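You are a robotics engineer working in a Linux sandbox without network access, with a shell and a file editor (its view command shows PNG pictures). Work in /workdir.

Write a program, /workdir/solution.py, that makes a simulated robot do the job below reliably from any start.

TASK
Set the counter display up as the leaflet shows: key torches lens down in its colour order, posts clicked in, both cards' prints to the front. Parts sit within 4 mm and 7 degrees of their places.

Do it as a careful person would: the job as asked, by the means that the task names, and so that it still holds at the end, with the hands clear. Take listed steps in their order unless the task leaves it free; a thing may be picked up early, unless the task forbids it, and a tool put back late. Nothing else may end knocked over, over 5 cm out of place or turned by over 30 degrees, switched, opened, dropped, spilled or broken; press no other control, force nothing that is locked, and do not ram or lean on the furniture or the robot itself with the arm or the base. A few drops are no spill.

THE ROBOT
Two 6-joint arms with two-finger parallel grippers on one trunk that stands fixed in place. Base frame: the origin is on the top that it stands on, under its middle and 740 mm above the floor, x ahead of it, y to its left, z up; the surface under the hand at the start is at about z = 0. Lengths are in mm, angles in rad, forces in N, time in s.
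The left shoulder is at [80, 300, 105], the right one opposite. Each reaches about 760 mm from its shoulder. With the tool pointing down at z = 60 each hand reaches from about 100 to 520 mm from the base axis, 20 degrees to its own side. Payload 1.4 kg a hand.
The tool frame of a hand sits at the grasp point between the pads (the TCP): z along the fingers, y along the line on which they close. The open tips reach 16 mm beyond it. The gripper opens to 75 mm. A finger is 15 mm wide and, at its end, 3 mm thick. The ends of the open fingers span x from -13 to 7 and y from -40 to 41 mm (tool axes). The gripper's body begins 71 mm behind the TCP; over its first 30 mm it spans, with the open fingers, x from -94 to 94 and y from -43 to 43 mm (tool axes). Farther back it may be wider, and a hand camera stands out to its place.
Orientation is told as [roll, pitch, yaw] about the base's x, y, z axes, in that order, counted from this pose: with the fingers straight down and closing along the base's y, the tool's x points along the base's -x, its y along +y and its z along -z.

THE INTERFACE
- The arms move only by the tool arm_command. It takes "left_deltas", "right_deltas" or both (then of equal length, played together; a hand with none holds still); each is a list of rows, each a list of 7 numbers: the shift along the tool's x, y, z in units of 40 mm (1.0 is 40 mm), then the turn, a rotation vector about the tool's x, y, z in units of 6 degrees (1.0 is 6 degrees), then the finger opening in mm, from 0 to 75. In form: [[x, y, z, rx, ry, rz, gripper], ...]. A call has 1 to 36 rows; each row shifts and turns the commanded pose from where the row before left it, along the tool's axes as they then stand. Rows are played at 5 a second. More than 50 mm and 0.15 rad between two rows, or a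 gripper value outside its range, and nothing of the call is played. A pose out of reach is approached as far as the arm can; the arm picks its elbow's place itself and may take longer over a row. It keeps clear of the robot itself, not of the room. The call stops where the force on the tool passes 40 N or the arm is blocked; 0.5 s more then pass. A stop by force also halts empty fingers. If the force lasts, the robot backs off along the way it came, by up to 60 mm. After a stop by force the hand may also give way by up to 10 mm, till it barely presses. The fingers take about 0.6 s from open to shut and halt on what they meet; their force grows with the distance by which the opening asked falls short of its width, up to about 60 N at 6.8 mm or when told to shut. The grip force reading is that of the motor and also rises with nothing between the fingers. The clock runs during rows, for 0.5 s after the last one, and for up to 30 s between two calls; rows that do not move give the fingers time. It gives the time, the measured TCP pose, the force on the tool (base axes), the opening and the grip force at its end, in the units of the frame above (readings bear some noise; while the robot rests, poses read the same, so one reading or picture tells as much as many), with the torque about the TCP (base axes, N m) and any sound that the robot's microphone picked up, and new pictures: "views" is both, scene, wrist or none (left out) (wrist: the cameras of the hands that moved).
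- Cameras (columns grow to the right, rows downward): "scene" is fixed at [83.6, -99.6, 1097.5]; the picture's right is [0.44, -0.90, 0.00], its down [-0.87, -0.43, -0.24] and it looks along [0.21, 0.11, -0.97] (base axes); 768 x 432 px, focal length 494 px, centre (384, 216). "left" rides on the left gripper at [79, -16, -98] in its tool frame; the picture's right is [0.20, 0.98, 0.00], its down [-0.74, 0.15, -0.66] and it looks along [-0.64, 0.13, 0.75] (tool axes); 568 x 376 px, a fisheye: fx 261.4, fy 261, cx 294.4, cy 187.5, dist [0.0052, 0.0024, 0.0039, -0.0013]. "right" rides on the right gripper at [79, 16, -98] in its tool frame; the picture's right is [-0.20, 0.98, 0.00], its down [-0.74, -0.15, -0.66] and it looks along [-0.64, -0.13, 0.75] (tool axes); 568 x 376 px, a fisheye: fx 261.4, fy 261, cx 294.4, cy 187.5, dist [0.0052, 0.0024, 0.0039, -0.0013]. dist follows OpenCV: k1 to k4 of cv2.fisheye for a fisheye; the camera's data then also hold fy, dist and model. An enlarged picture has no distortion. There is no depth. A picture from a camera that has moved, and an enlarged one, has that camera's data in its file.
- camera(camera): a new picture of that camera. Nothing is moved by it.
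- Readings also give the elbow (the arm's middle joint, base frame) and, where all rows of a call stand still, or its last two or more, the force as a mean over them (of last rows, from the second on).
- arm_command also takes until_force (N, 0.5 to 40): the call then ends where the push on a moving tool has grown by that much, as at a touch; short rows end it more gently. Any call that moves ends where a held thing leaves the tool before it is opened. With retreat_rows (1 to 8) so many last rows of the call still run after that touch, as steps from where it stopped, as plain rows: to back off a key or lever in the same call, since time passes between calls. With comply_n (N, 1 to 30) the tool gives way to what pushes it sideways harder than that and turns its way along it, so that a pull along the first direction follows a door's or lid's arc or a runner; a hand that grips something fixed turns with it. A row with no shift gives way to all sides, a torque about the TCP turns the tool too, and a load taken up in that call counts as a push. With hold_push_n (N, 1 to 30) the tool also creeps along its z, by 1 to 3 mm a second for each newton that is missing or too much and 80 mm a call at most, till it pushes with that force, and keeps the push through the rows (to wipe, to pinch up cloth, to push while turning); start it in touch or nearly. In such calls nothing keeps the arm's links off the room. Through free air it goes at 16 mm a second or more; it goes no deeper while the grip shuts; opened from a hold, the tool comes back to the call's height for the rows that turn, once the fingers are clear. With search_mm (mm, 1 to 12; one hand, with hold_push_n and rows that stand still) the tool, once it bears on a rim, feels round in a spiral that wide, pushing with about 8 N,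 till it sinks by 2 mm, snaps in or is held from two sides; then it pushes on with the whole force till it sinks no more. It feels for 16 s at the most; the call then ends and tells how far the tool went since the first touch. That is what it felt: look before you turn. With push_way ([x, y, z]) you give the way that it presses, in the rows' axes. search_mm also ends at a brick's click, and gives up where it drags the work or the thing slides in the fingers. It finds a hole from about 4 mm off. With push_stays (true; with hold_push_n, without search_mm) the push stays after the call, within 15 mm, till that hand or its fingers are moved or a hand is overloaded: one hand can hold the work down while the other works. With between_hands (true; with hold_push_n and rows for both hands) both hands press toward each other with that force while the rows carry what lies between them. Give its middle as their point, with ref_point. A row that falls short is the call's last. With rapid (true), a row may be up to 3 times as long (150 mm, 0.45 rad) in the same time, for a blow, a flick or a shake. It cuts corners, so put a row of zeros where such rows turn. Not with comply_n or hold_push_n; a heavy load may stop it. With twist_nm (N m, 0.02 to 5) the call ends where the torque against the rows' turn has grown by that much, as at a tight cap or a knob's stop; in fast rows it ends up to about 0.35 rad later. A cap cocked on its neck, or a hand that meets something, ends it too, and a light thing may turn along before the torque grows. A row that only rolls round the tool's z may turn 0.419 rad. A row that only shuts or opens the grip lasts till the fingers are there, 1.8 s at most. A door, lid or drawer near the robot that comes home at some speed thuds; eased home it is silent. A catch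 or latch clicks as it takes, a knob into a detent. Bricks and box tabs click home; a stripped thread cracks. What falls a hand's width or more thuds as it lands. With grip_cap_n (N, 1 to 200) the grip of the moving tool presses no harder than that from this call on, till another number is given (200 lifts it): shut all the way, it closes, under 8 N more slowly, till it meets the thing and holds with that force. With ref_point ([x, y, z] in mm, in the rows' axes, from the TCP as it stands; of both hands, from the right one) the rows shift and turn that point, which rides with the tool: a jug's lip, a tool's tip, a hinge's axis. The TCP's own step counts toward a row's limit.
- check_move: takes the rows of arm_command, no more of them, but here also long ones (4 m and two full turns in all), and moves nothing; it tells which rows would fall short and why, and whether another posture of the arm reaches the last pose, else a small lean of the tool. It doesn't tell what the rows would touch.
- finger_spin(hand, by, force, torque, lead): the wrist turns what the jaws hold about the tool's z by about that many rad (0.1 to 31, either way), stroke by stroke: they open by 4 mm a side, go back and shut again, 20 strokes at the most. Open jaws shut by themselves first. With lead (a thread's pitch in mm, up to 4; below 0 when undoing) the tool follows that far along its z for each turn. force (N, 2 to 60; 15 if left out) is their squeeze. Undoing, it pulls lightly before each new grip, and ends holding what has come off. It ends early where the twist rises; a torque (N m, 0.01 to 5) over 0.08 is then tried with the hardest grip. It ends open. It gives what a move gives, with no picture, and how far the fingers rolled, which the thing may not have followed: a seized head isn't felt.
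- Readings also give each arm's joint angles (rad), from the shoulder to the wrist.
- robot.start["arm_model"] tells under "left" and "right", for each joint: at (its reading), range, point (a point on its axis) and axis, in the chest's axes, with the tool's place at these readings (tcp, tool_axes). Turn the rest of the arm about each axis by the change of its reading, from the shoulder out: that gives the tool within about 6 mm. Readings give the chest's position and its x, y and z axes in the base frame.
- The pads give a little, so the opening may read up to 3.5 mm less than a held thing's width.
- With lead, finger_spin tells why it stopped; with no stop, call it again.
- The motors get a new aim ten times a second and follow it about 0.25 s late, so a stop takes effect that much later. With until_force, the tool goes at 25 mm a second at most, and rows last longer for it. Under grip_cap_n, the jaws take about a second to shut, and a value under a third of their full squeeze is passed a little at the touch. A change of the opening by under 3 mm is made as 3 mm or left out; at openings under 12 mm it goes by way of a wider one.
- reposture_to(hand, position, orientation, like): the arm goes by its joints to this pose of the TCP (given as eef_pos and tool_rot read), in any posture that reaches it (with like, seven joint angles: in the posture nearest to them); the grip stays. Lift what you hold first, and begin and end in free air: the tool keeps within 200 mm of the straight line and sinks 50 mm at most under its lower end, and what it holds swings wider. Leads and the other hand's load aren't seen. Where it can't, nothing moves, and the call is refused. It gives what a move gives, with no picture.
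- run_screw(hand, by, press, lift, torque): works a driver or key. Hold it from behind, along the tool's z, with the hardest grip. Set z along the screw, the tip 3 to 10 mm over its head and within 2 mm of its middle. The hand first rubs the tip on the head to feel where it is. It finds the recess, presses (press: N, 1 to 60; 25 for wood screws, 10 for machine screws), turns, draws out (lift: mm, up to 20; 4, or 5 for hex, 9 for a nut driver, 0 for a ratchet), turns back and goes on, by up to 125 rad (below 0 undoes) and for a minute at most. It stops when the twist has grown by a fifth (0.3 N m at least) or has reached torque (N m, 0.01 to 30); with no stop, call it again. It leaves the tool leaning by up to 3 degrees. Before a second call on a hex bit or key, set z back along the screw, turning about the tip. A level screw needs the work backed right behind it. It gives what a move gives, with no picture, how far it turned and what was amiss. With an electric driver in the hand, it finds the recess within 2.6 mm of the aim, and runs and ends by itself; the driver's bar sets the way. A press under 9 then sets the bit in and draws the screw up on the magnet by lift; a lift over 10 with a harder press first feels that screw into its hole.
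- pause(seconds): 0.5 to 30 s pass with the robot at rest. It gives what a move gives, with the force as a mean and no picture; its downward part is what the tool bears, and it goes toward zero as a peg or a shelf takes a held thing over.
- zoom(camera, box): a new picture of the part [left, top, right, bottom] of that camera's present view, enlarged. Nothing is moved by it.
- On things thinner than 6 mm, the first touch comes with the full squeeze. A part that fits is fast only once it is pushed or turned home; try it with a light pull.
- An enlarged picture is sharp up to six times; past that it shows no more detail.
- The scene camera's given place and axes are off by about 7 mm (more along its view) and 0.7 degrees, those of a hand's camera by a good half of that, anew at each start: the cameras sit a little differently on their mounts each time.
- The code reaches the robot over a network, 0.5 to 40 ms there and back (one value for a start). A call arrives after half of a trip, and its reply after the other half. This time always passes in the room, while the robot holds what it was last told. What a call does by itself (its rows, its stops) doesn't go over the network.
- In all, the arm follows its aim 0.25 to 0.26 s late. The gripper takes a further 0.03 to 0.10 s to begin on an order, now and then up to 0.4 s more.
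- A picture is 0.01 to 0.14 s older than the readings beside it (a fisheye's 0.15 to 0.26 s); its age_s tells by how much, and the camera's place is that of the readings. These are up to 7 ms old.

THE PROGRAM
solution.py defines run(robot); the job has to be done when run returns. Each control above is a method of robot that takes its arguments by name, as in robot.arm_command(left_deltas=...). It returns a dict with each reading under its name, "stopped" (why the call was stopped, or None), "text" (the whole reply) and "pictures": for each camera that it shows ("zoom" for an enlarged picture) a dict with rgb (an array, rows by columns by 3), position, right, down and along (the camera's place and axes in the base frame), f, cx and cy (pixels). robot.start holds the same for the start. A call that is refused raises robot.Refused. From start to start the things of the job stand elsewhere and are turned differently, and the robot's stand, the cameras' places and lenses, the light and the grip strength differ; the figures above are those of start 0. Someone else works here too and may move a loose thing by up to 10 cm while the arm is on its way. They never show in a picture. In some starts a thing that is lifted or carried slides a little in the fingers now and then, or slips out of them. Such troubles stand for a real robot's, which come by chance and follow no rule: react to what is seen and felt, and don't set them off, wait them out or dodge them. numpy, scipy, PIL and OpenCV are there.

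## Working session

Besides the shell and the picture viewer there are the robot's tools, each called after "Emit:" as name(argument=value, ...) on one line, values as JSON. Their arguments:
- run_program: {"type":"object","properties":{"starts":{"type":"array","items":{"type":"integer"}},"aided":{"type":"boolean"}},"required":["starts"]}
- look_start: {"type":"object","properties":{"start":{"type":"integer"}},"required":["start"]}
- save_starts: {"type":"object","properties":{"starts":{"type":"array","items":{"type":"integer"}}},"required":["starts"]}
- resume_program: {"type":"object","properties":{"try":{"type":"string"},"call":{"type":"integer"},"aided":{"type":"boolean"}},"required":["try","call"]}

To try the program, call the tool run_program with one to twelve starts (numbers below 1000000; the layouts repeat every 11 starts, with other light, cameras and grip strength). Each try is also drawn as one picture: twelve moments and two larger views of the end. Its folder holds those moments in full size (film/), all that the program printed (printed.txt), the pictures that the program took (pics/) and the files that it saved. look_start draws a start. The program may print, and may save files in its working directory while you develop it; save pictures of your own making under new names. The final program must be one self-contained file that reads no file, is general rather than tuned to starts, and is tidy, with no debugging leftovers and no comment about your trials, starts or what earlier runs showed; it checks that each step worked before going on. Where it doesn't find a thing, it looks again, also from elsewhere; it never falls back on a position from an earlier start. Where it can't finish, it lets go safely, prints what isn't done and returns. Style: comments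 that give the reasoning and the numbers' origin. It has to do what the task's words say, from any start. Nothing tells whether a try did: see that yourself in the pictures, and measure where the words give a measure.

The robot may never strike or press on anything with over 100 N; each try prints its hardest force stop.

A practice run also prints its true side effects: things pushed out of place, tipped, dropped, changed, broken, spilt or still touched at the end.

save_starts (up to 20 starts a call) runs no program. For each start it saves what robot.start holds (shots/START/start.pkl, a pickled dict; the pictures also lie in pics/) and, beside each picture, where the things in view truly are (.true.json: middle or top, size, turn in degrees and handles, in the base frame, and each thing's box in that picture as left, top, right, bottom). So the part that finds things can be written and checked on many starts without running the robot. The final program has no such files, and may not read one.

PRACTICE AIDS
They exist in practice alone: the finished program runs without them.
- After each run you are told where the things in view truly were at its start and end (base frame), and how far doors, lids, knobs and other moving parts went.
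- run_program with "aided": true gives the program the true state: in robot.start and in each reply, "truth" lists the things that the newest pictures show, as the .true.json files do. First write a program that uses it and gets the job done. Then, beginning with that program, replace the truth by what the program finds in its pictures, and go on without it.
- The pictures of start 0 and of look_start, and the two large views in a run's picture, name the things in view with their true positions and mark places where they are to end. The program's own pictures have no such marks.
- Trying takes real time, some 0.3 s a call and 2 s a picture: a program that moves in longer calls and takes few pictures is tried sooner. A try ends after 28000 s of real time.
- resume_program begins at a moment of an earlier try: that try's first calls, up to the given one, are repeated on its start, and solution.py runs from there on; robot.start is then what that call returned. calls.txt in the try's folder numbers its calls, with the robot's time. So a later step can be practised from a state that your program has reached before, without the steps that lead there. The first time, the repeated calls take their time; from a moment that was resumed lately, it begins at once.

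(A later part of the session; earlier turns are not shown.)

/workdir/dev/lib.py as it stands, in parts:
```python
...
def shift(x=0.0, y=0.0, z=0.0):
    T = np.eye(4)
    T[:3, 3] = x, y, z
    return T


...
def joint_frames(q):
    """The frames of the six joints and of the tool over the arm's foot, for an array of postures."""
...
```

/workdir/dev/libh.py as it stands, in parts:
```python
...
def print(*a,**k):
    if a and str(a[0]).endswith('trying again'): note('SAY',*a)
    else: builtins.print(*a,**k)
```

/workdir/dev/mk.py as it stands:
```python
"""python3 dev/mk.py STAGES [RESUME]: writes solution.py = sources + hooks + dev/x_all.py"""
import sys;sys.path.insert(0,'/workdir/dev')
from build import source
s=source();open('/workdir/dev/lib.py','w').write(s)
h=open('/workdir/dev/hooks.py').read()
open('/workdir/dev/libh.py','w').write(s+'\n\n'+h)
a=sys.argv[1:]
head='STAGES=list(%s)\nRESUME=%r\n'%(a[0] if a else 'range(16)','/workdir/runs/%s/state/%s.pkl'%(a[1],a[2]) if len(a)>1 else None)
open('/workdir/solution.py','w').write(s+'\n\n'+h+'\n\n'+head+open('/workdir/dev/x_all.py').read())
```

```bash
cd /workdir && cat src/c_arm.py src/i_plan.py
```

```text
# ----------------------------------------------------------------------------
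# The arm and the hand as a model
# ----------------------------------------------------------------------------
# From robot.start["arm_model"]: each joint's offset from the one before, its axis and its zero.
JOINTS = [((0, 0, 0), 2, 0), ((20, 0, 105), 1, 0), ((0, 0, 264), 1, -np.pi / 2),
          ((245, 0, 60), 1, -np.pi / 2), ((0, 0, -74), 0, 0), ((0, 0, 0), 2, 0)]
POINTING_DOWN = np.diag([-1.0, 1, -1, 1])
FLANGE = shift(-44, 0, -166.3) @ POINTING_DOWN
# The joints' ranges, narrowed where the arm would swing behind the robot, fold up or stretch out straight.
LOWEST = np.array([-1.9, -1.2, 0.65, -1.535, -1.535, -2.059])
HIGHEST = np.array([1.9, 2.059, 2.95, 1.535, 1.535, 2.059])

# A finger, measured in the hand cameras' pictures. At each z of the tool: its back and front x, and its inner
# and outer face, counted from half the opening.
FINGER = np.array([[15.7, -4.8, 6.6, 0.0, 2.5], [-11.5, -27.5, 7.0, 0.4, 7.0], [-35.0, -47.6, 7.2, 1.8, 16.2],
                   [-52.2, -72.6, 7.0, 3.6, 24.6], [-60.7, -82.0, 7.0, 3.7, 24.7]])
TIP = FINGER[0, 0]
FINGER_BACK = np.array([-0.34, 0, -0.94])  # along the wedge's middle
PALM = ((-94, 5), (-45, 45), (-100, -62))
HAND_ENDS = np.array([(x, s * y, z, r) for s in (1, -1) for x, y, z, r in (
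    (0, 38, TIP, 0), (85, 8, -105, 29), (-94, 45, -62, 0), (5, 45, -62, 0), (-76, 27, -83, 20))])
# Balls (x, y, z, radius) round the links, in the frames of joints 2 to 4; sizes from the scene pictures.
LINK_BALLS = {1: [(0, 0, z, 45) for z in (60, 110, 160, 210)] + [(0, 0, 264, 55)],
              2: [(45, 0, 45, 50)] + [(x, 0, 60, 40) for x in (100, 150, 200)],
              3: [(0, 0, 0, 48), (40, 0, -35, 38), (45, 0, -74, 38), (0, 0, -74, 38)]}
# By check_move, the robot keeps a hand out of this room round each arm's foot and shoulder.
SHOULDER = [block((-48, 48), (-117, 117), (0, 60), 47), block((-64, 64), (-64, 64), (0, 160), 64)]


def joint_frames(q):
    """The frames of the six joints and of the tool over the arm's foot, for an array of postures."""
    frames, T = [], np.eye(4)
    for i, (offset, axis, zero) in enumerate(JOINTS):
        T = T @ shift(*offset) @ spin(axis, q[..., i] + zero)
        frames.append(T)
    return frames + [T @ FLANGE]


def joint_angles(T):
    """The postures, elbow up, that put the tool at the poses T over the arm's foot; NaN out of reach."""
    wrist = T @ inv(FLANGE)
    x, y, z = np.moveaxis(wrist[..., :3, 3], -1, 0)
    q1 = np.arctan2(y, x)
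    M = spin(2, -q1) @ wrist
    pitch = np.arctan2(M[..., 0, 2], M[..., 2, 2])
    r, h = np.hypot(x, y) + 74 * np.sin(pitch) - 20, z + 74 * np.cos(pitch) - 105
    upper, fore, d = 264, np.hypot(245, 60), np.hypot(r, h)
    with np.errstate(invalid="ignore"):
        q2 = np.arctan2(r, h) - np.arccos((upper ** 2 + d ** 2 - fore ** 2) / (2 * upper * d))
        q3 = np.pi - np.arccos((upper ** 2 + fore ** 2 - d ** 2) / (2 * upper * fore)) + np.arctan2(60, 245)
    return np.stack([q1, q2, q3, pitch - q2 - q3 + np.pi, np.arcsin(np.clip(-M[..., 1, 2], -1, 1)),
                     np.arctan2(M[..., 1, 0], M[..., 1, 1])], -1)


def leeway(q):
    """How far each posture is from a joint's end or from folding the hand into the arm (rad); negative beyond."""
    postures = np.reshape(q, (-1, 6))
    spare = np.nan_to_num(np.minimum(postures - LOWEST, HIGHEST - postures).min(1), nan=-1.0)
    near = spare > -0.05
    frames = joint_frames(postures[near])
    # By check_move, the robot keeps its hand this far from the axis of its upper arm.
    p = apply(inv(frames[1]) @ frames[6], HAND_ENDS[:, :3])
    gaps = norm(p - p.clip(0, 264) * Z, axis=2) - HAND_ENDS[:, 3] - np.interp(p[..., 2], (100, 200), (39, 54))
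    spare[near] = np.minimum(spare[near], gaps.min(1) / 200)
    return spare.reshape(np.shape(q)[:-1])


def finger_points(levels, pitch):
    """Points on both faces of the finger that lies toward +y, with the jaws shut."""
    points = []
    for z in levels:
        back, front, inner, outer = (np.interp(-z, -FINGER[:, 0], FINGER[:, k]) for k in range(1, 5))
        points.append(box(np.linspace(back, front, 2 + int((front - back) / pitch)), (inner, outer), [z]))
    return np.vstack(points)


class Arm(Frame):
    """The true pose of a hand's tool, as it follows from the joints' readings and the belief."""

    FINE = finger_points((TIP, 12, 8, 3, -3, -11.5, -20, -28, -35, -44, -52.2, -60.7), 8)
    COARSE = finger_points((TIP, 2, -11.5, -35, -52.2), 30)
    # Found by watching one part from many postures: the gears' play, and how the joints yield per metre of
    # level lever to the hand's weight. Whatever else the model lacks also goes into the play.
    PLAY = np.array([0.1, 0.05, 0.06, 0.15, 0.2, 0.4]) * DEG
    SAG = np.array([0, 0.011, 0.014, 0.075, 0.11, 0])

    def __init__(self, belief, side, foot):
        super().__init__(belief, foot, spread(8, 3, 0.8, 0.3))
        self.side = side
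        self.shoulders = Obstacles(placed(foot, SHOULDER) + placed(shift(y=-2 * foot[1, 3]) @ foot, SHOULDER), -np.inf)
        self.zeros = belief.add(np.array([1, 1, 1, 3, 3, 3]) * DEG)
        self.sag = belief.add(0.6 * self.SAG + 1e-4)
        self.play = belief.add(self.PLAY)
        self.q, self.levers, self.opening = np.zeros(6), np.zeros(6), 75.0
        self.camera = self.lens = self.held = None
        self.cached = (None, None)

    def read(self, reading):
        """Takes the tool's pose as the motors tell it."""
        q = joint_angles(inv(self.home) @ reading)
        travel = np.abs(q - self.q).max()
        self.belief.fade(self.play, np.exp(-travel / 0.4 - min(travel / 0.05, 1) * 0.15), np.diag(self.PLAY ** 2))
        self.q, self.levers = q, self.levers_at(q)

    def doubt(self, P, times):
        """Widens a covariance by what a false fit may have done to the calibration: some 2 mm at the hand."""
        P[self.part, self.part] += np.diag((times * spread(1, 1, 0.05, 0.05)) ** 2)
        P[self.zeros, self.zeros] += np.diag((times * np.array([0.1, 0.15, 0.15, 0.3, 0.3, 0.3]) * DEG) ** 2)

    @staticmethod
    def levers_at(q):
        frames = joint_frames(q)
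        weight = apply(frames[6], (-44, 0, -100))
        return np.stack([np.cross(T[..., :3, joint[1]], T[..., :3, 3] - weight)[..., 2]
                         for T, joint in zip(frames, JOINTS)], -1) / 1000

    def errors(self, levers):
        x = self.belief.x
        return x[self.zeros] + x[self.play] + (self.SAG + x[self.sag]) * levers

    def frames_at(self, q):
        foot = self.local
        return [foot @ T for T in joint_frames(q + self.errors(self.levers_at(q)))]

    def frames(self):
        q = self.q + self.errors(self.levers)
        key = q.tobytes() + self.belief.x[self.part].tobytes()
        if key != self.cached[0]:
            self.cached = (key, self.local @ np.array(joint_frames(q)))
        return self.cached[1]

    @property
    def pose(self):
        return self.frames()[6]

    def twists(self):
        A = np.zeros((6, len(self.belief.x)))
        A[:, self.part] = twist_map(self.local)
        joints = np.array([twist_map(T)[:, 3 + joint[1]] for T, joint in zip(self.frames(), JOINTS)]).T
        A[:, self.zeros] = A[:, self.play] = joints
        A[:, self.sag] = joints * self.levers
        return A

    def posture(self, poses):
        """The readings at which the tool truly has these poses."""
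        q = joint_angles(inv(self.local) @ poses)
        return q - self.errors(self.levers_at(q))

    def reading(self, q):
        return self.home @ joint_frames(q)[6]

    def hand_balls(self, opening, fine=False, load=()):
        """Centres (in the tool's frame, for each opening) and radii of balls round the hand and its load."""
        finger, eye = self.FINE if fine else self.COARSE, apply(self.camera.local, (0, 0, -10))
        balls = [(*p, 0) for p in np.vstack([finger, finger * [1, -1, 1]])]
        balls += [(*p, 3) for p in box((-94, -60, -28, 5), (-45, 0, 45), [-62])]
        balls += [(*p, 23) for p in box((-76, -44, -13), (-27, 0, 27), [-83])] + [(-44, 0, -125, 39), (*eye, 24)]
        balls += [(*(eye * t + np.array([-15, 0, -120]) * (1 - t)), 16) for t in (0.25, 0.5, 0.75)]
        balls = np.array(balls + [(*p, 0) for p in load], float)
        sides = np.r_[np.repeat([0.5, -0.5], len(finger)), np.zeros(len(balls) - 2 * len(finger))]
        return balls[:, :3] + np.multiply.outer(opening, sides)[..., None] * Y, balls[:, 3]

    def hand_clearance(self, tools, obstacles, opening, fine=False):
        centres, radii = self.hand_balls(opening, fine)
        return obstacles.clearance(apply(tools, centres), radii)

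    @staticmethod
    def link_centres(frames):
        return np.concatenate([apply(frames[k], np.array(balls)[:, :3]) for k, balls in LINK_BALLS.items()], 1)

    def clearance(self, q, obstacles, opening, fine=False, load=()):
        """The least gap to the obstacles for each posture; load holds points of a held thing."""
        frames = self.frames_at(q)
        centres, radii = self.hand_balls(opening, fine, load)
        gaps = np.minimum(obstacles.clearance(apply(frames[6], centres), radii),
                          obstacles.clearance(self.link_centres(frames), np.concatenate(list(LINK_BALLS.values()))[:, 3]))
        # The robot judges the way round itself by its readings.
        near = frames[6][:, 0, 3] < 260
        if near.any():
            centres = np.broadcast_to(centres, (len(q), *centres.shape[-2:]))[near]
            gaps[near] = np.minimum(gaps[near], self.shoulders.clearance(apply(self.reading(q[near]), centres), radii))
        return gaps

    def hand_blocks(self, opening):
        """The hand as an obstacle, in the tool's frame. A finger's wedge is a stack of thin blocks."""
        blocks = [block(*PALM), block((-78, -10), (-34, 34), (-166, -100), 34)]
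        levels = (TIP, 9, 2, -5, -12, -20, -28, -36, -48, -62)
        for end, root in zip(levels, levels[1:]):
            points = finger_points((end, root), 100) + [0, opening / 2, 0]
            xs, ys, zs = np.array([points.min(0), points.max(0)]).T
            blocks += [block(xs, side * ys, zs) for side in (1, -1)]
        eye = self.camera.local
        return blocks + placed(eye, [block((-14, 14), (-14, 14), (-26, 3))]) + [
            block((-15, eye[0, 3]), sorted((eye[1, 3] * 1.5, -eye[1, 3] / 2)), (-128, -102))]

    def blocks(self, q=None, opening=None):
        """The whole arm as an obstacle."""
        frames = self.frames() if q is None else self.frames_at(q)
        blocks = placed(frames[6], self.hand_blocks(self.opening if opening is None else opening))
        for k, balls in LINK_BALLS.items():
            blocks += placed(frames[k], [block((x - r, x + r), (y - r, y + r), (z - 0.8 * r, z + 0.8 * r), r)
                                         for x, y, z, r in balls])
        return blocks
# ----------------------------------------------------------------------------
# Choosing hands and grasps
# ----------------------------------------------------------------------------
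class Seat:
    """Where a part belongs: its pose on a parent, how deep it goes in there, other parts that guide it, and
    how high above its place a catch holds it till it is pressed."""

    def __init__(self, parent, local, depth, guides=(), catch=0.0):
        self.parent, self.local, self.depth, self.guides, self.catch = parent, local, depth, guides, catch
        self.clicked = False

    @property
    def pose(self):
        return self.parent.pose @ self.local

    def miss(self, thing):
        """How far a thing's middle and its turn are off."""
        middle = shift(*thing.shape.centre)
        return min((apart(self.pose @ twin @ middle, thing.pose @ middle) for twin in thing.kind.twins), key=lambda m: m[1])

    def receive(self, thing):
        slack = CAUGHT if self.catch else SPUN if thing.shape.smooth else LIFTED
        spun = yaw_of(inv(self.pose) @ thing.pose) * thing.shape.smooth
        thing.put(self.pose @ shift(z=self.catch * (not self.clicked)) @ turn(z=spun), slack / 2, slack, self.parent)
        thing.seat = self

    def holds(self, thing, distance, angle):
        fast = self.clicked or not self.catch
        return thing.seat is self and thing.known and fast and all(np.less(self.miss(thing), (distance, angle * DEG)))


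def shortfall(value, least, ample):
    """A cost that is 0 from ample on, grows to 4 at least, and bars what lies under that."""
    return np.where(value > least, 4 * (np.maximum(ample - value, 0) / (ample - least)) ** 2, np.inf)


def room(kind, poses, blocks):
    """The gap between a thing at these poses and some blocks, up to 150 mm."""
    return Obstacles(blocks, -np.inf).clearance(apply(poses, kind.points), 0, 150)


class Plan:
    """The next step that brings a thing toward its seat.

    Working back from the seat, it keeps for each hand and grasp the cost of finishing and the step that begins
    it: setting the thing in, handing it over, or laying it on the table to take it anew. A torch lies on the
    flats by which it has to be set in, and many parts lie out of the reach of the hand that sets them.
    After a failure, chance costs up to whim keep it from trying the same again."""

    def __init__(self, cell, thing, whim=0.0, without=()):
        self.cell, self.thing, self.whim = cell, thing, whim
        self.holder = thing.parent if isinstance(thing.parent, Hand) else None
        # A fallen thing may have been taken so oddly that the other hand needs one of the better makeshifts too.
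        self.usual = thing.kind.grasps + [grasp for grasp in thing.kind.makeshifts if thing.fell and grasp[3] < 5]
        self.grasps = self.usual + (thing.kind.makeshifts if self.holder is None else [self.holder.grasp()])
        self.tools, self.widths, self.openings, costs = map(np.array, zip(*self.grasps))
        self.blocks = cell.fixed_blocks() + cell.thing_blocks([thing, *without])
        self.obstacles = Obstacles(self.blocks)
        own = Obstacles(placed(inv(thing.pose), [b for member in cell.group(thing) for b in member.blocks()]), -np.inf)
        self.costs = {}
        for hand in cell.hands.values():
            gaps = np.minimum(hand.hand_clearance(self.tools, own, self.openings, True),
                              hand.hand_clearance(self.tools, own, self.widths + 8, True))
            self.costs[hand] = np.where(gaps > 1, costs + whim * cell.random.random(len(costs)), np.inf)
            if self.holder:
                self.costs[hand][-1] = 0 if hand is self.holder else np.inf

    def access(self, hand, poses, lift, openings):
        """What it costs to have the thing at each pose in each grasp, and lifted from there (poses x grasps)."""
        tools = np.asarray(poses)[:, None] @ self.tools
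        able = np.isfinite(self.costs[hand]) & (apply(tools, (-44, 0, -100))[..., 2] > 50)
        q = hand.posture(np.array([tools[able], moved(tools[able], lift * Z)]))
        costs, openings = shortfall(leeway(q).min(0), 0.03, 0.25), np.broadcast_to(openings, able.shape)[able]
        for refused in hand.refusals:
            costs += 8 * (np.abs(q[0] - refused).max(1) < 0.2)
        reached = np.flatnonzero(np.isfinite(costs))
        for k in np.array_split(reached, range(1000, len(reached), 1000)) if len(reached) else ():
            costs[k] += shortfall(np.minimum(hand.clearance(q[0, k], self.obstacles, openings[k], True),
                                             hand.clearance(q[1, k], self.obstacles, openings[k]) + 1), 0.8, 6)
        result = np.full(able.shape, np.inf)
        result[able] = costs
        return result + self.whim * self.cell.random.random((len(result), 1))

    def taking(self, hand, poses, lift=30):
        return self.access(hand, poses, lift, self.openings) + self.costs[hand]

    def leaving(self, hand, poses, lift=30):
        return self.access(hand, poses, lift, released(self.widths))

    def picking(self, hand):
        """What each grasp costs where the thing is now. Where room is short, the fingers open less."""
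        poses, lift = [self.thing.pose], self.thing.seat.depth + 15 if self.thing.seat else 30
        return np.minimum(self.taking(hand, poses, lift), self.leaving(hand, poses, lift) + self.costs[hand] + 3)[0]

    def weakness(self, hand, poses):
        """A cost for the grasps in which the hand can't press hard on the thing at these poses."""
        q = np.nan_to_num(hand.posture(np.asarray(poses)[:, None] @ self.tools))
        return (46 - hand.strength(q, poses[0][:3, 3])) / 6

    def offer(self, hand, costs, step):
        """Keeps the best of some ways to finish (ways x grasps) where they beat the ones known."""
        for grasp in np.flatnonzero(costs.min(0) < self.finish[hand]):
            way = costs[:, grasp].argmin()
            self.finish[hand][grasp], self.steps[hand][grasp] = costs[way, grasp], step(way)

    def handovers(self, giver, taker, wanted):
        """Tries poses in the air between the arms, for the taker's best grasps and the giver's wanted ones."""
        random, worth = self.cell.random, self.finish[taker] + self.costs[taker]
        if not (wanted.any() and np.isfinite(worth).any()):
            return
        tools = moved(np.tile(np.eye(4), (2500, 1, 1)), random.uniform((150, -110, 90), (340, 110, 210), (2500, 3)))
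        tools[:, :3, :3] = Rotation.from_quat(random.normal(size=(2500, 4))).as_matrix()
        back = shift(*40 * FINGER_BACK)
        costs = shortfall(leeway(taker.posture(np.array([tools, tools @ back]))).min(0), 0.05, 0.3)
        tools, costs = tools[np.isfinite(costs)], costs[np.isfinite(costs)]

        def pairs():
            for second in np.argsort(worth)[:np.isfinite(worth).sum()]:
                hand = Obstacles(placed(self.tools[second], taker.hand_blocks(self.openings[second])), -np.inf)
                pair = shortfall(giver.hand_clearance(self.tools[wanted], hand, released(self.widths[wanted]), True), 3, 12)
                if np.isfinite(pair).any():
                    yield second, np.flatnonzero(wanted)[np.isfinite(pair)], pair[np.isfinite(pair)]

        for second, firsts, pair in itertools.islice(pairs(), 8):
            poses = tools @ inv(self.tools[second])
            held = poses[:, None] @ self.tools[firsts]
            q = giver.posture(np.array([held, held @ back]))
            total = np.full((len(poses), len(self.tools)), np.inf)
            total[:, firsts] = shortfall(leeway(q).min(0), 0.05, 0.3) + costs[:, None] + pair + worth[second] + 4
            # The rest of the arms is checked only for the best few poses of each grasp.
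            checked = np.full(total.shape, np.inf)
            for k, first in enumerate(firsts):
                best = [way for way in np.argsort(total[:, first])[:6] if total[way, first] < self.finish[giver][first]]
                if best:
                    gaps = np.minimum(giver.clearance(q[0, best, k], self.obstacles, 75),
                                      taker.clearance(taker.posture(tools[best]), self.obstacles, 75))
                    checked[best, first] = total[best, first] + shortfall(gaps, 15, 35)
            self.offer(giver, checked, lambda way: ("hand over", poses[way], self.grasps[second]))

    def set_downs(self):
        """Tries free places on the table, in each rest in which the thing is no more than twice as high as wide."""
        kind, random, finish = self.thing.kind, self.cell.random, {hand: costs.copy() for hand, costs in self.finish.items()}
        for rest, oddness in zip(kind.rests, kind.oddness):
            size = np.ptp(apply(rest, kind.shape.box), axis=0)
            if size[2] > 2 * size[:2].min():
                continue
            x, y, yaw = random.uniform((150, -450, 0), (470, 450, 2 * np.pi), (900, 3)).T
            poses = on_table(x, y, yaw) @ shift(*-apply(rest, kind.shape.centre)[:2]) @ rest
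            costs = shortfall(room(kind, poses, self.blocks), 20, 55) + 10 * oddness + 6
            best = np.argsort(costs)[:min(200, np.isfinite(costs).sum())]
            if len(best):
                poses, costs = poses[best], costs[best]
                costs += np.min([(self.taking(hand, poses) + finish[hand]).min(1) for hand in finish], 0)
                for hand in finish:
                    self.offer(hand, self.leaving(hand, poses) + costs[:, None], lambda way: ("lay down", poses[way]))

    def aim_for(self, seat):
        """Begins with the grasps in which a hand can set the thing in directly."""
        twins, flats = self.thing.kind.twins, self.thing.kind.flats
        unsteady = np.zeros(len(self.tools)) if flats is None else 30.0 * (np.abs(self.tools[:, :3, 1] @ flats) < 0.9)
        if self.holder:
            unsteady[-1] += 6 * self.holder.failures
        self.finish, self.steps = {hand: np.full(len(self.tools), np.inf) for hand in self.costs}, {hand: {} for hand in self.costs}
        for hand in self.costs:
            poses = [seat.pose @ twin for twin in twins]
            costs = self.leaving(hand, poses, seat.depth + 12) + unsteady + (self.weakness(hand, poses) if seat.catch else 0)
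            self.offer(hand, costs, lambda way: ("set in", seat, twins[way]))

    def next_step(self, seat):
        """The hand, and what it is to do: (hand, "take", grasp) or the step that begins the cheapest finish."""
        hands = list(self.costs)
        if self.holder:
            begin = {hand: np.r_[np.full(len(self.tools) - 1, np.inf), self.costs[hand][-1]] for hand in hands}
        else:
            begin = {hand: self.picking(hand) for hand in hands}
        # A makeshift is worth following up only if it reaches the thing where it is now.
        for hand in hands:
            self.costs[hand][(np.arange(len(self.tools)) >= len(self.usual)) & np.isinf(begin[hand])] = np.inf
        self.aim_for(seat)
        # Each round lets the thing change hands or grasps once more; that is worth it only while the way is dear.
        for limit in (7, 16, 26, np.inf):
            hand = min(hands, key=lambda hand: (begin[hand] + self.finish[hand]).min())
            grasp = (begin[hand] + self.finish[hand]).argmin()
            self.cost = begin[hand][grasp] + self.finish[hand][grasp]
            if self.cost < limit:
                return (hand, *(self.steps[hand][grasp] if self.holder else ("take", self.grasps[grasp])))
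            if limit < np.inf:
                for giver, taker in (hands, hands[::-1]):
                    self.handovers(giver, taker, np.isfinite(self.costs[giver] if limit == 16 else begin[giver]))
                if limit > 7:
                    self.set_downs()
        raise NoWay(f"no grasp brings the {self.thing.name} to its place")
```

```bash
cd /workdir && python3 dev/mk.py && cp keep/clean_w17a.py solution.py && python3 - <<'E'
import sys;sys.path.insert(0,'dev')
from lib import *
for sw in (0,-0.5,-1):
  T=shift(60,-300)@joint_frames(np.array([sw,-0.65,1.8,1.25,0,0]))[6];print(T[:3,3].round(),T[:3,2].round(2))
E
cat src/d_parts.py
```

```text
[ 249. -300.  263.] [ 0.68  0.   -0.74]
[ 226. -391.  263.] [ 0.59 -0.32 -0.74]
[ 162. -459.  263.] [ 0.36 -0.57 -0.74]
# ----------------------------------------------------------------------------
# The parts. All sizes were measured by fitting these shapes to close pictures. Each has its origin in the
# middle of its underside, x to the right and y to the back as it stands in the display.
# ----------------------------------------------------------------------------
COLOURS = {"table": (135, 155, 168), "navy": (70, 76, 100), "black": (62, 62, 60), "white": (215, 212, 200),
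           "grey": (135, 135, 133), "red": (200, 55, 50), "yellow": (220, 178, 45), "green": (70, 170, 80),
           "purple": (150, 95, 190), "blue": (45, 75, 150), "print": (175, 172, 160)}
TORCH_COLOURS = ("red", "yellow", "green", "purple")
HALF_TURN = turn(z=np.pi)
BASE_TOP, RACK_TOP, POST_LENGTH, GROOVE_FOOT, CUP_DEPTH, CAP_DEPTH = 10.0, 6.0, 155.0, 85.0, 15.0, 8.0
CUPS = (-72, -24, 24, 72)
LEAFLET_LEAN = turn(x=-31.2 * DEG)
LEAFLET_DISCS = apply(LEAFLET_LEAN, [(x, 0, z) for z in (55.1, 31.3) for x in (66, 89.2, 112.4, 135.2)])


def plate(hx, hy, radius, top, y=0.0):
    arc = radius * np.array([(np.cos(a) - 1, np.sin(a) - 1) for a in np.linspace(0, np.pi / 2, 5)]) + [hx, hy]
    return [(sx * u, y + sy * v, z) for u, v in arc for sx, sy, z in box((1, -1), (1, -1), (0, top))]


def wall(thickness, foot, top, lead):
    """The section of a wall round a seat, from the inside out, with its chamfered lead-in."""
    return [(0, foot), (thickness, foot), (thickness, top), (lead, top), (0, top - 1.15 * lead)]


def collar(x, y, hx, hy, section):
    """Four walls round a seat with the inner half sizes hx and hy."""
    outer = section[1][0]
    return ([[(x + e * (hx + outer), y + s * (hy + u), z) for u, z in section for e in (1, -1)] for s in (1, -1)]
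            + [[(x + s * (hx + u), y + e * hy, z) for u, z in section for e in (1, -1)] for s in (1, -1)])


def cup(x, foot, sides=20):
    # The polygon is a little wider than the circle, so that it has the same mean radius.
    angles, wider = np.linspace(0, 2 * np.pi, sides + 1), 1 + (np.pi / sides) ** 2 / 3
    return [[(x + wider * (13.63 + u) * np.cos(a), wider * (13.63 + u) * np.sin(a), z)
             for u, z in wall(3.37, foot, foot + CUP_DEPTH, 1.6) for a in pair] for pair in zip(angles, angles[1:])]


def oval(hx, front, back, z, power=2.0, sides=20):
    """A level section; a power over 2 makes it squarer than an ellipse."""
    angles = np.arange(sides) * 2 * np.pi / sides
    c, s = np.cos(angles), np.sin(angles)
    r = (np.abs(c) ** power + np.abs(s) ** power) ** (-1 / power)
    return np.c_[hx * r * c, (back + front) / 2 + (back - front) / 2 * r * s, np.full(sides, z)]


def painted(solids, colour):
    return [Piece(corners, colour) for corners in solids]


def outline_of(blocks, colour):
    """A rough shape from blocks."""
    return Shape([Piece(apply(T, np.array(plate(hx, hy, r, 2 * hz)) - [0, 0, hz]), colour) for T, (hx, hy, hz, r) in blocks])


def pinches(at, closing, approach, width, depth, leans, cost=0.0, room=8.0):
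    """Grasps (tool pose, width, opening, cost) that take a spot depth mm behind the fingertips.

    A positive lean tilts the hand toward its camera. The finger is a wedge whose middle runs 20 degrees off
    the tool's z, so a lean near that centres it on the spot and gives the camera its best view."""
    pad = shift(*(-FINGER_BACK * depth - (1, 0, TIP)))
    return [(from_axes(sign * np.array(closing), approach, np.array(at, float)) @ turn(y=-lean * DEG) @ pad,
             width, min(width + 2 * room, 75), cost + ((lean - 15) / (35 if lean > 15 else 25)) ** 2)
            for sign in (1, -1) for lean in leans]


def level(angle):
    return np.array([np.cos(angle * DEG), np.sin(angle * DEG), 0])


def lying(shape, *turns):
    """The poses in which a shape rests on the table after these turns."""
    return [moved(T, -Z * apply(T, shape.corners)[:, 2].min()) for T in turns]


class Kind:
    """One sort of part: how it looks, what room it takes, how it rests and how it may be taken."""

    def __init__(self, name, shape, blocks, rests=(np.eye(4),), grasps=(), squeeze=25, twins=(np.eye(4),), signs=None,
                 flats=None, makeshifts=(), slants=(), fronts=()):
        self.name, self.shape, self.blocks, self.rests = name, shape, blocks, list(rests)
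        # If flats is given, it is steady enough to be set in only with the pads closing along that axis.
        self.grasps, self.squeeze, self.twins, self.flats = list(grasps), squeeze, twins, flats
        # Further grasps, which serve only to get it out of an awkward place.
        self.makeshifts = list(makeshifts)
        # Further poses in which it may end after a fall, leaning on something or standing on an edge.
        self.slants = lying(shape, *slants)
        # If its outline is the same upside down, the sides from which one can tell.
        self.fronts = fronts
        # It is sought by the colours in signs and by a rough shape. It most likely rests in the first way.
        self.oddness = [0.0] + [0.2 if T[2, 2] ** 2 > 0.9 else 0.1 for T in rests[1:]]
        self.yaws = (0, 360)
        colour = shape.pieces[0].colour
        self.signs = signs or (("white", "grey") if colour in ("white", "grey") else (colour,))
        self.sketch = shape if len(shape.pieces) < 12 else outline_of(blocks, colour)
        # Points along the blocks' edges, for the room that it needs while it is carried.
        points = []
        for T, size in blocks:
            for k in range(3):
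                spans = [(-h, h) for h in size[:3]]
                spans[k] = np.linspace(-size[k], size[k], 2 + int(size[k] / 15))
                points.append(apply(T, box(*spans)))
        self.points = np.unique(np.vstack(points).round(3), axis=0)


LEANS = (-45, -30, -15, 0, 12, 24, 36, 48, 60)
ON_SIDES = (turn(x=np.pi / 2), turn(x=-np.pi / 2))
BOTH_WAYS = (np.eye(4), HALF_TURN)


def base_kind():
    solids = [plate(116, 72, 6, BASE_TOP)] + collar(0, -63.2, 40.6, 2, wall(3.7, BASE_TOP, 19.6, 1.5))
    blocks = [block((-116, 116), (-72, 72), (0, BASE_TOP), 6), block((-44.3, 44.3), (-68.9, -57.5), (0, 19.6))]
    for y in (20.9, -29.1):
        solids += collar(0, y, 96.65, 20.63, wall(3.2, BASE_TOP, 14.7, 1.2))
    for x in (-100, 100):
        solids += collar(x, 59.05, 9.2, 7.2, wall(3.6, BASE_TOP, 30, 1.5))
        blocks += [block((x - 12.8, x + 12.8), (48.2, 69.9), (0, 30)), block((0.966 * x, x), (-53, 44.7), (0, 14.7))]
    blocks += [block((-100, 100), ys, (0, 14.7)) for ys in ((-53, -49.7), (-8.5, 0.3), (41.5, 44.7))]
    # It is too wide for the hand; the two ribs between its pockets run over its centre of mass.
    grasps = pinches((0, -4.1, 13.4), Y, -Z, 8.8, 1.5, (0, 8, 16), room=9)
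    return Kind("base", Shape(painted(solids, "navy")), blocks, grasps=grasps, squeeze=60)


def step_kind(name, height):
    deck = height - CUP_DEPTH
    shape = Shape(painted([box((-96, 96), (-20, 20), (0, deck))] + [p for x in CUPS for p in cup(x, deck)], "white"))
    blocks = [block((-96, 96), (-20, 20), (0, deck))] + [block((x - 17, x + 17), (-17, 17), (deck, height), 17) for x in CUPS]
    grasps = pinches((0, 0, max(deck - 10, 5)), Y, -Z, 40, 8 if deck > 15 else 1.5, LEANS, room=6)
    for x, angle in itertools.product(CUPS[1:3], range(0, 180, 30)):
        grasps += pinches((x, 0, height - 5), level(angle), -Z, 34, 6, LEANS, 0.5 + deck / 30, room=4.5)
    grasps += pinches((0, 0, deck / 2), Y, Z, 40, 8, LEANS, 2, room=6)  # for a step that lies upside down
    # At the end of its reach the hand leans far outward, for which only the rim of a cup leaves room.
    makeshifts = [grasp for x, angle in itertools.product(CUPS, range(0, 180, 30))
                  for grasp in pinches((x, 0, height - 3), level(angle), -Z, 34, 3, (-45, -30, -15, 24, 36, 48), 3 + abs(x) / 30, room=4)]
    # On its side it is taken across a cup, or from a cup's rim to the underside.
    for x, side in itertools.product(CUPS, (Y, -Y)):
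        makeshifts += pinches((x, 0, height - 5), X, -side, 34, 4, LEANS, 2 + abs(x) / 15, room=4)
        makeshifts += pinches((x, 0, height / 2) + 14 * side, Z, -side, height, 8, LEANS, 2 + abs(x) / 15, room=6)
    return Kind(name, shape, blocks, lying(shape, np.eye(4), *ON_SIDES, turn(x=np.pi)), grasps, 35, BOTH_WAYS, makeshifts=makeshifts)


def torch_kind(colour):
    """Its z runs from the lens to the tail, and its white crank lies toward -y."""
    head = [oval(r, -r, r, z) for r, z in ((12.9, 0), (12.65, 7), (12.3, 14), (10.35, 22))]
    body = [oval(*s, 2.2) for s in ((9.6, -10, 10.5, 22), (9.7, -13.8, 14.6, 26), (10.6, -15.2, 17, 31), (11.6, -15.6, 17.9, 38),
                                    (11.4, -15.8, 17.7, 45), (10.45, -15.1, 16.5, 51), (8.85, -12, 14.1, 56),
                                    (6.7, -8.1, 10.7, 59.5), (3.3, -1.8, 5.8, 62.4))]
    rim = oval(6.6, -19.2, 18.3, 0, 3.4)[:, :2]
    crank = [(k * x - 0.4 - 0.02 * z, y, 40.5 + m * z) for x, z in rim
             for k, y, m in ((1, -13.4, 1), (0.86, -17.2 + 1.6 * max(0, z / 18.5) ** 2 - 0.02 * z, 0.9))]
    lens = [Piece(np.vstack([oval(r, -r, r, z) for z in (front, 1)]), name) for r, front, name in ((10.4, -0.04, "grey"), (8.95, -0.08, "white"))]
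    shape = Shape(painted([np.vstack(head), np.vstack(body)], colour) + [Piece(crank, "white")] + lens, True)
    blocks = [block((-12.8, 12.8), (-12.8, 12.8), (0, 23), 12.8), block((-11.5, 11.5), (-15, 18), (25, 56), 10.5),
              block((-7, 7), (-10, 13), (56, 62.5), 6), block((-5, 5), (-18, -12), (22, 50), 3), block((-4, 4), (-16.4, -12), (50, 59), 2)]
    # It lies on its head's rim and its body, rolled 15 degrees toward the crank.
    rests = [shift(z=12.8) @ turn(y=93 * DEG) @ turn(z=roll * DEG) for roll in (165, 15)] + [np.eye(4)]
    # The flats of the body are for setting it in; the head is for picking it up. Neither touches the crank or
    # the switch beside the neck.
    grasps = [(T, w, o, cost + 3 * (T[1, 0] > 0)) for T, w, o, cost in pinches((0, 0, 42), X, -Z, 23, 10, (0, 15, 25, 35, 50))]
    for angle in (-30, -15, 0, 15, 30, 150, 165, 180, 195, 210):
        grasps += pinches((0, 0, 8), level(angle + 90), -level(angle), 25.3, 7.5, LEANS)
    # Close to an arm's foot the camera may bar these; then it is drawn out by its round belly or by its two ends.
    makeshifts = []
    for angle in (-15, 0, 15, 165, 180, 195):
        makeshifts += pinches((0, 1, 31.2), Z, -level(angle), 62.4, 3, LEANS, 4)
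        for skew, width, cost in ((0, 35, 2.5), (-0.6, 38, 5), (0.6, 38, 5)):
            makeshifts += pinches((0, 0, 42), unit(level(angle + 90) + skew * Z), -level(angle), width, 4, LEANS, cost)
    return Kind(colour + " torch", shape, blocks, rests, grasps, 20, flats=X, makeshifts=makeshifts)


def post_kind():
    top = POST_LENGTH
    lips = [[(x * hx, s * y, z) for x in (1, -1) for hx, y, z in (
        (9, 2.1, GROOVE_FOOT), (9, 7, GROOVE_FOOT), (9, 7, top - 3), (9, 2.1, top - 3), (8, 6, top), (8, 3.65, top))] for s in (1, -1)]
    web = [(x * hx, s * 2.1, z) for x in (1, -1) for s in (1, -1) for hx, z in ((3.1, GROOVE_FOOT), (3.1, top - 3.2), (1.55, top))]
    shape = Shape(painted([box((-9, 9), (-7, 7), (0, GROOVE_FOOT)), web] + lips, "white"))
    grasps, makeshifts = [], []
    for closing, across, width in ((X, Y, 18), (Y, X, 14)):
        # From a lean of 36 degrees on, the post's foot is out of the camera's view.
        for leans, cost in ((LEANS[:6], 0), (LEANS[6:] + (75,), 1.5)):
            grasps += pinches((0, 0, top - 16), closing, -Z, width, 10, leans, cost)
        for side in (across, -across):
            grasps += pinches((0, 0, 85), closing, side, width, 3.5, LEANS, 2)
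            # A fallen post may lie close to other things, which leave only its upper edges or one end free.
            for z, depth in itertools.product((12, 35, 60, 85, 105, 125, 145), (2, -3)):
                makeshifts += pinches((0, 0, z), closing, side, width, depth, (-36, -15, 0, 15, 36), 3 + abs(z - 75) / 15 - depth / 3)
    return Kind("post", shape, [block((-9, 9), (-7, 7), (0, top))],
                lying(shape, np.eye(4), ON_SIDES[0], turn(y=np.pi / 2)), grasps, 40, BOTH_WAYS, fronts=(X, -X),
                makeshifts=makeshifts, slants=[spin(axis, angle * DEG) for axis in (0, 1) for angle in (-65, -35, 35, 65)])


def card_kind(name, hx, height, prints):
    """A card with the patches of its print, (colour, corners), on the side toward -y."""
    face = [(s * x, z) for s in (1, -1) for x, z in ((hx - 2.5, 0), (hx, 4), (hx, height))]
    pieces = [Piece([(x, y, z) for x, z in face for y in (-1.5, 1.5)], "white")]
    pieces += [Piece([(x, y, z) for x, z in corners for y in (-1.52 - 0.01 * k, -1.4)], colour)
               for k, (colour, corners) in enumerate(prints)]
    shape = Shape(pieces)
    depth = height / 10
    grasps = pinches((0, 0, height - depth), Y, -Z, 3, depth, range(-60, 61, 10), room=7)
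    for x in (-0.45 * hx, 0.45 * hx):  # off the middle it is less steady, but two hands can hold it at once
        grasps += pinches((x, 0, height - depth), Y, -Z, 3, depth, range(-60, 61, 15), 4, room=7)
    # A fallen card is taken by its faces wherever it stands free, or else gently by its long edges.
    makeshifts = [grasp for side in (X, -X) for grasp in pinches(height / 2 * Z - (hx - 5) * side, Y, side, 3, 5, LEANS, 4, room=7)]
    for x in hx * np.linspace(-0.8, 0.8, 5):
        for z, side in ((4, Z), (height - 4, -Z)):
            makeshifts += pinches((x, 0, z), Y, side, 3, 4, range(-60, 61, 20), 4 + abs(x) / 15, room=7)
        # The second of these ends over the card; from there the fingers go down as far as they can.
        for side, (depth, cost) in itertools.product((Y, -Y), ((4, 6), (-5, 10))):
            makeshifts += pinches((x, 0, height / 2), Z, side, height, depth, (-30, -15, 0, 15, 30), cost + abs(x) / 15, room=6)
    return Kind(name, shape, [block((-hx, hx), (-1.5, 1.5), (0, height))], lying(shape, *ON_SIDES), grasps, 20,
                signs=["white", "grey"] + [colour for colour, _ in prints], flats=Y, makeshifts=makeshifts, fronts=(-Y,),
                slants=[turn(x=angle * DEG) for angle in range(0, 360, 30) if angle % 180 != 90])


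def cap_kind():
    shape = Shape([Piece([(a * x, b * y, z) for a in (1, -1) for b in (1, -1)
                          for x, y, z in ((12, 10, 0), (12, 10, 13), (8, 6, 16))], "navy")])
    grasps = []
    for closing, across, width in ((X, Y, 24), (Y, X, 20)):
        grasps += pinches((0, 0, 8), closing, -Z, width, 4, range(-45, 226, 15))
        for side in (4, -4):  # for a cap that lies close to something
            grasps += pinches(8 * Z + side * across, closing, -Z, width, 4, (-36, -24, -12, 12), 3)
    # At the end of its reach the hand may be able to lean only about a diagonal.
    corners = [grasp for x in (12, -12) for grasp in pinches((0, 0, 8), unit(np.array([x, 10, 0])), -Z, 30, 4, LEANS, 5)]
    rests = lying(shape, np.eye(4), ON_SIDES[0], turn(y=np.pi / 2), turn(x=np.pi))
    return Kind("cap", shape, [block((-12, 12), (-10, 10), (0, 16))], rests, grasps, 20, BOTH_WAYS, makeshifts=corners)


def rack_kind():
    """The holder in which the posts and cards stand at first; its origin is under the price card."""
    solids, blocks = [plate(124, 44, 3, RACK_TOP, 26)], [block((-124, 124), (-18, 70), (0, RACK_TOP))]
    grasps = []
    for x, y, hx, hy, top in ((-100, 0, 9.8, 7.8, 26), (100, 0, 9.8, 7.8, 26), (0, 0, 40.8, 2.1, 16), (0, 52, 97.2, 2.1, 20)):
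        solids += collar(x, y, hx, hy, wall(3.2, RACK_TOP, top, 1.2))
        blocks.append(block((x - hx - 3.2, x + hx + 3.2), (y - hy - 3.2, y + hy + 3.2), (0, top)))
        if x:
            grasps += pinches((x, 0, 18), X, -Z, 26, 6, LEANS) + pinches((x, 0, 18), Y, -Z, 22, 6, LEANS)
    return Kind("rack", Shape(painted(solids, "grey")), blocks, grasps=grasps, squeeze=60, signs=("white", "grey", "blue", "yellow"))


def patch(xs, zs):
    return list(itertools.product(xs, zs))


def leaflet_kind():
    """A leaning board. Its panel "FROM ABOVE" is a dark frame round two pale strips, with a disc for each torch."""
    def sheet(xs, zs, layer, colour):
        return Piece(apply(LEAFLET_LEAN, box(xs, (-0.05 * layer, 1), zs)), colour)

    panel = [sheet((45.4, 155.7), (10.3, 78.8), 1, "navy")] + [sheet((55, 146), zs, 2, "print") for zs in ((22.5, 40), (46.5, 64))]
    kind = Kind("leaflet", Shape([sheet((-211.5, 211.5), (0, 300), 0, "white")] + panel),
                placed(LEAFLET_LEAN, [block((-214, 214), (-2, 150), (0, 303))]), signs=("navy", "black") + TORCH_COLOURS)
    kind.sketch = Shape([sheet((33, 168), (2, 86), 0, "white")] + panel)
    kind.yaws = (-130, -49)  # it faces the robot
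    return kind


BASE, RACK, POST, CAP, LEAFLET = base_kind(), rack_kind(), post_kind(), cap_kind(), leaflet_kind()
LOW_STEP, TALL_STEP = step_kind("low step", 23), step_kind("tall step", 47)
TORCHES = {colour: torch_kind(colour) for colour in TORCH_COLOURS}
HEADER = card_kind("header card", 96.5, 60, [("blue", patch((-96, 96), (4.5, 59.5))), ("white", oval(13.6, 16.4, 43.6, 0)[:, :2] - (76.9, 0)),
                                             ("white", patch((-70, -57), (21.5, 38.5))),
                                             ("yellow", patch([-57], (23.2, 36.8)) + patch([96], (4.5, 59.5)))])
PRICE = card_kind("price card", 40, 34, [("red", patch((-39.4, 39.4), (4.5, 33.3))), ("white", np.array(plate(23.9, 9.5, 6.5, 0, 21.8))[:, :2])])
FINGER_SHAPES = [Shape(painted([finger_points(pair, 100) * [1, side, 1] for pair in zip(FINGER[:, 0], FINGER[1:, 0])], "black"))
                 for side in (1, -1)]
WRIST_SHAPE = outline_of([block(*PALM), block((-77, -11), (-33, 33), (-166, -100), 33)], "black")
CAMERA_SHAPES = {side: Shape(painted([box((68, 108), (y - 18, y + 18), (-132, -92)),
                                      np.vstack([box([75], (y - 9, y + 9), (-128, -108)), box([-15], (-9, 9), (-135, -110))])], "black"))
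                 for side, y in (("left", -16), ("right", 16))}
# The pole between the arms leans back to a joint and carries a head; triangulated from the scene pictures.
POLE_SHAPE = Shape(painted([box((-45, 45), (-45, 45), (0, 95)), box((-165, -60), (-70, 70), (635, 715))] + [
    np.vstack([box((x - 24, x + 24), (-24, 24), [z]) for x, z in ends]) for ends in (((0, 95), (-155, 546)), ((-155, 546), (-150, 680)))], "navy"))
LINK_SHAPES = {k: Shape([Piece(np.vstack([box(*[(v - 0.9 * r, v + 0.9 * r) for v in ball]) for *ball, r in balls]), "black")])
               for k, balls in LINK_BALLS.items()}
```

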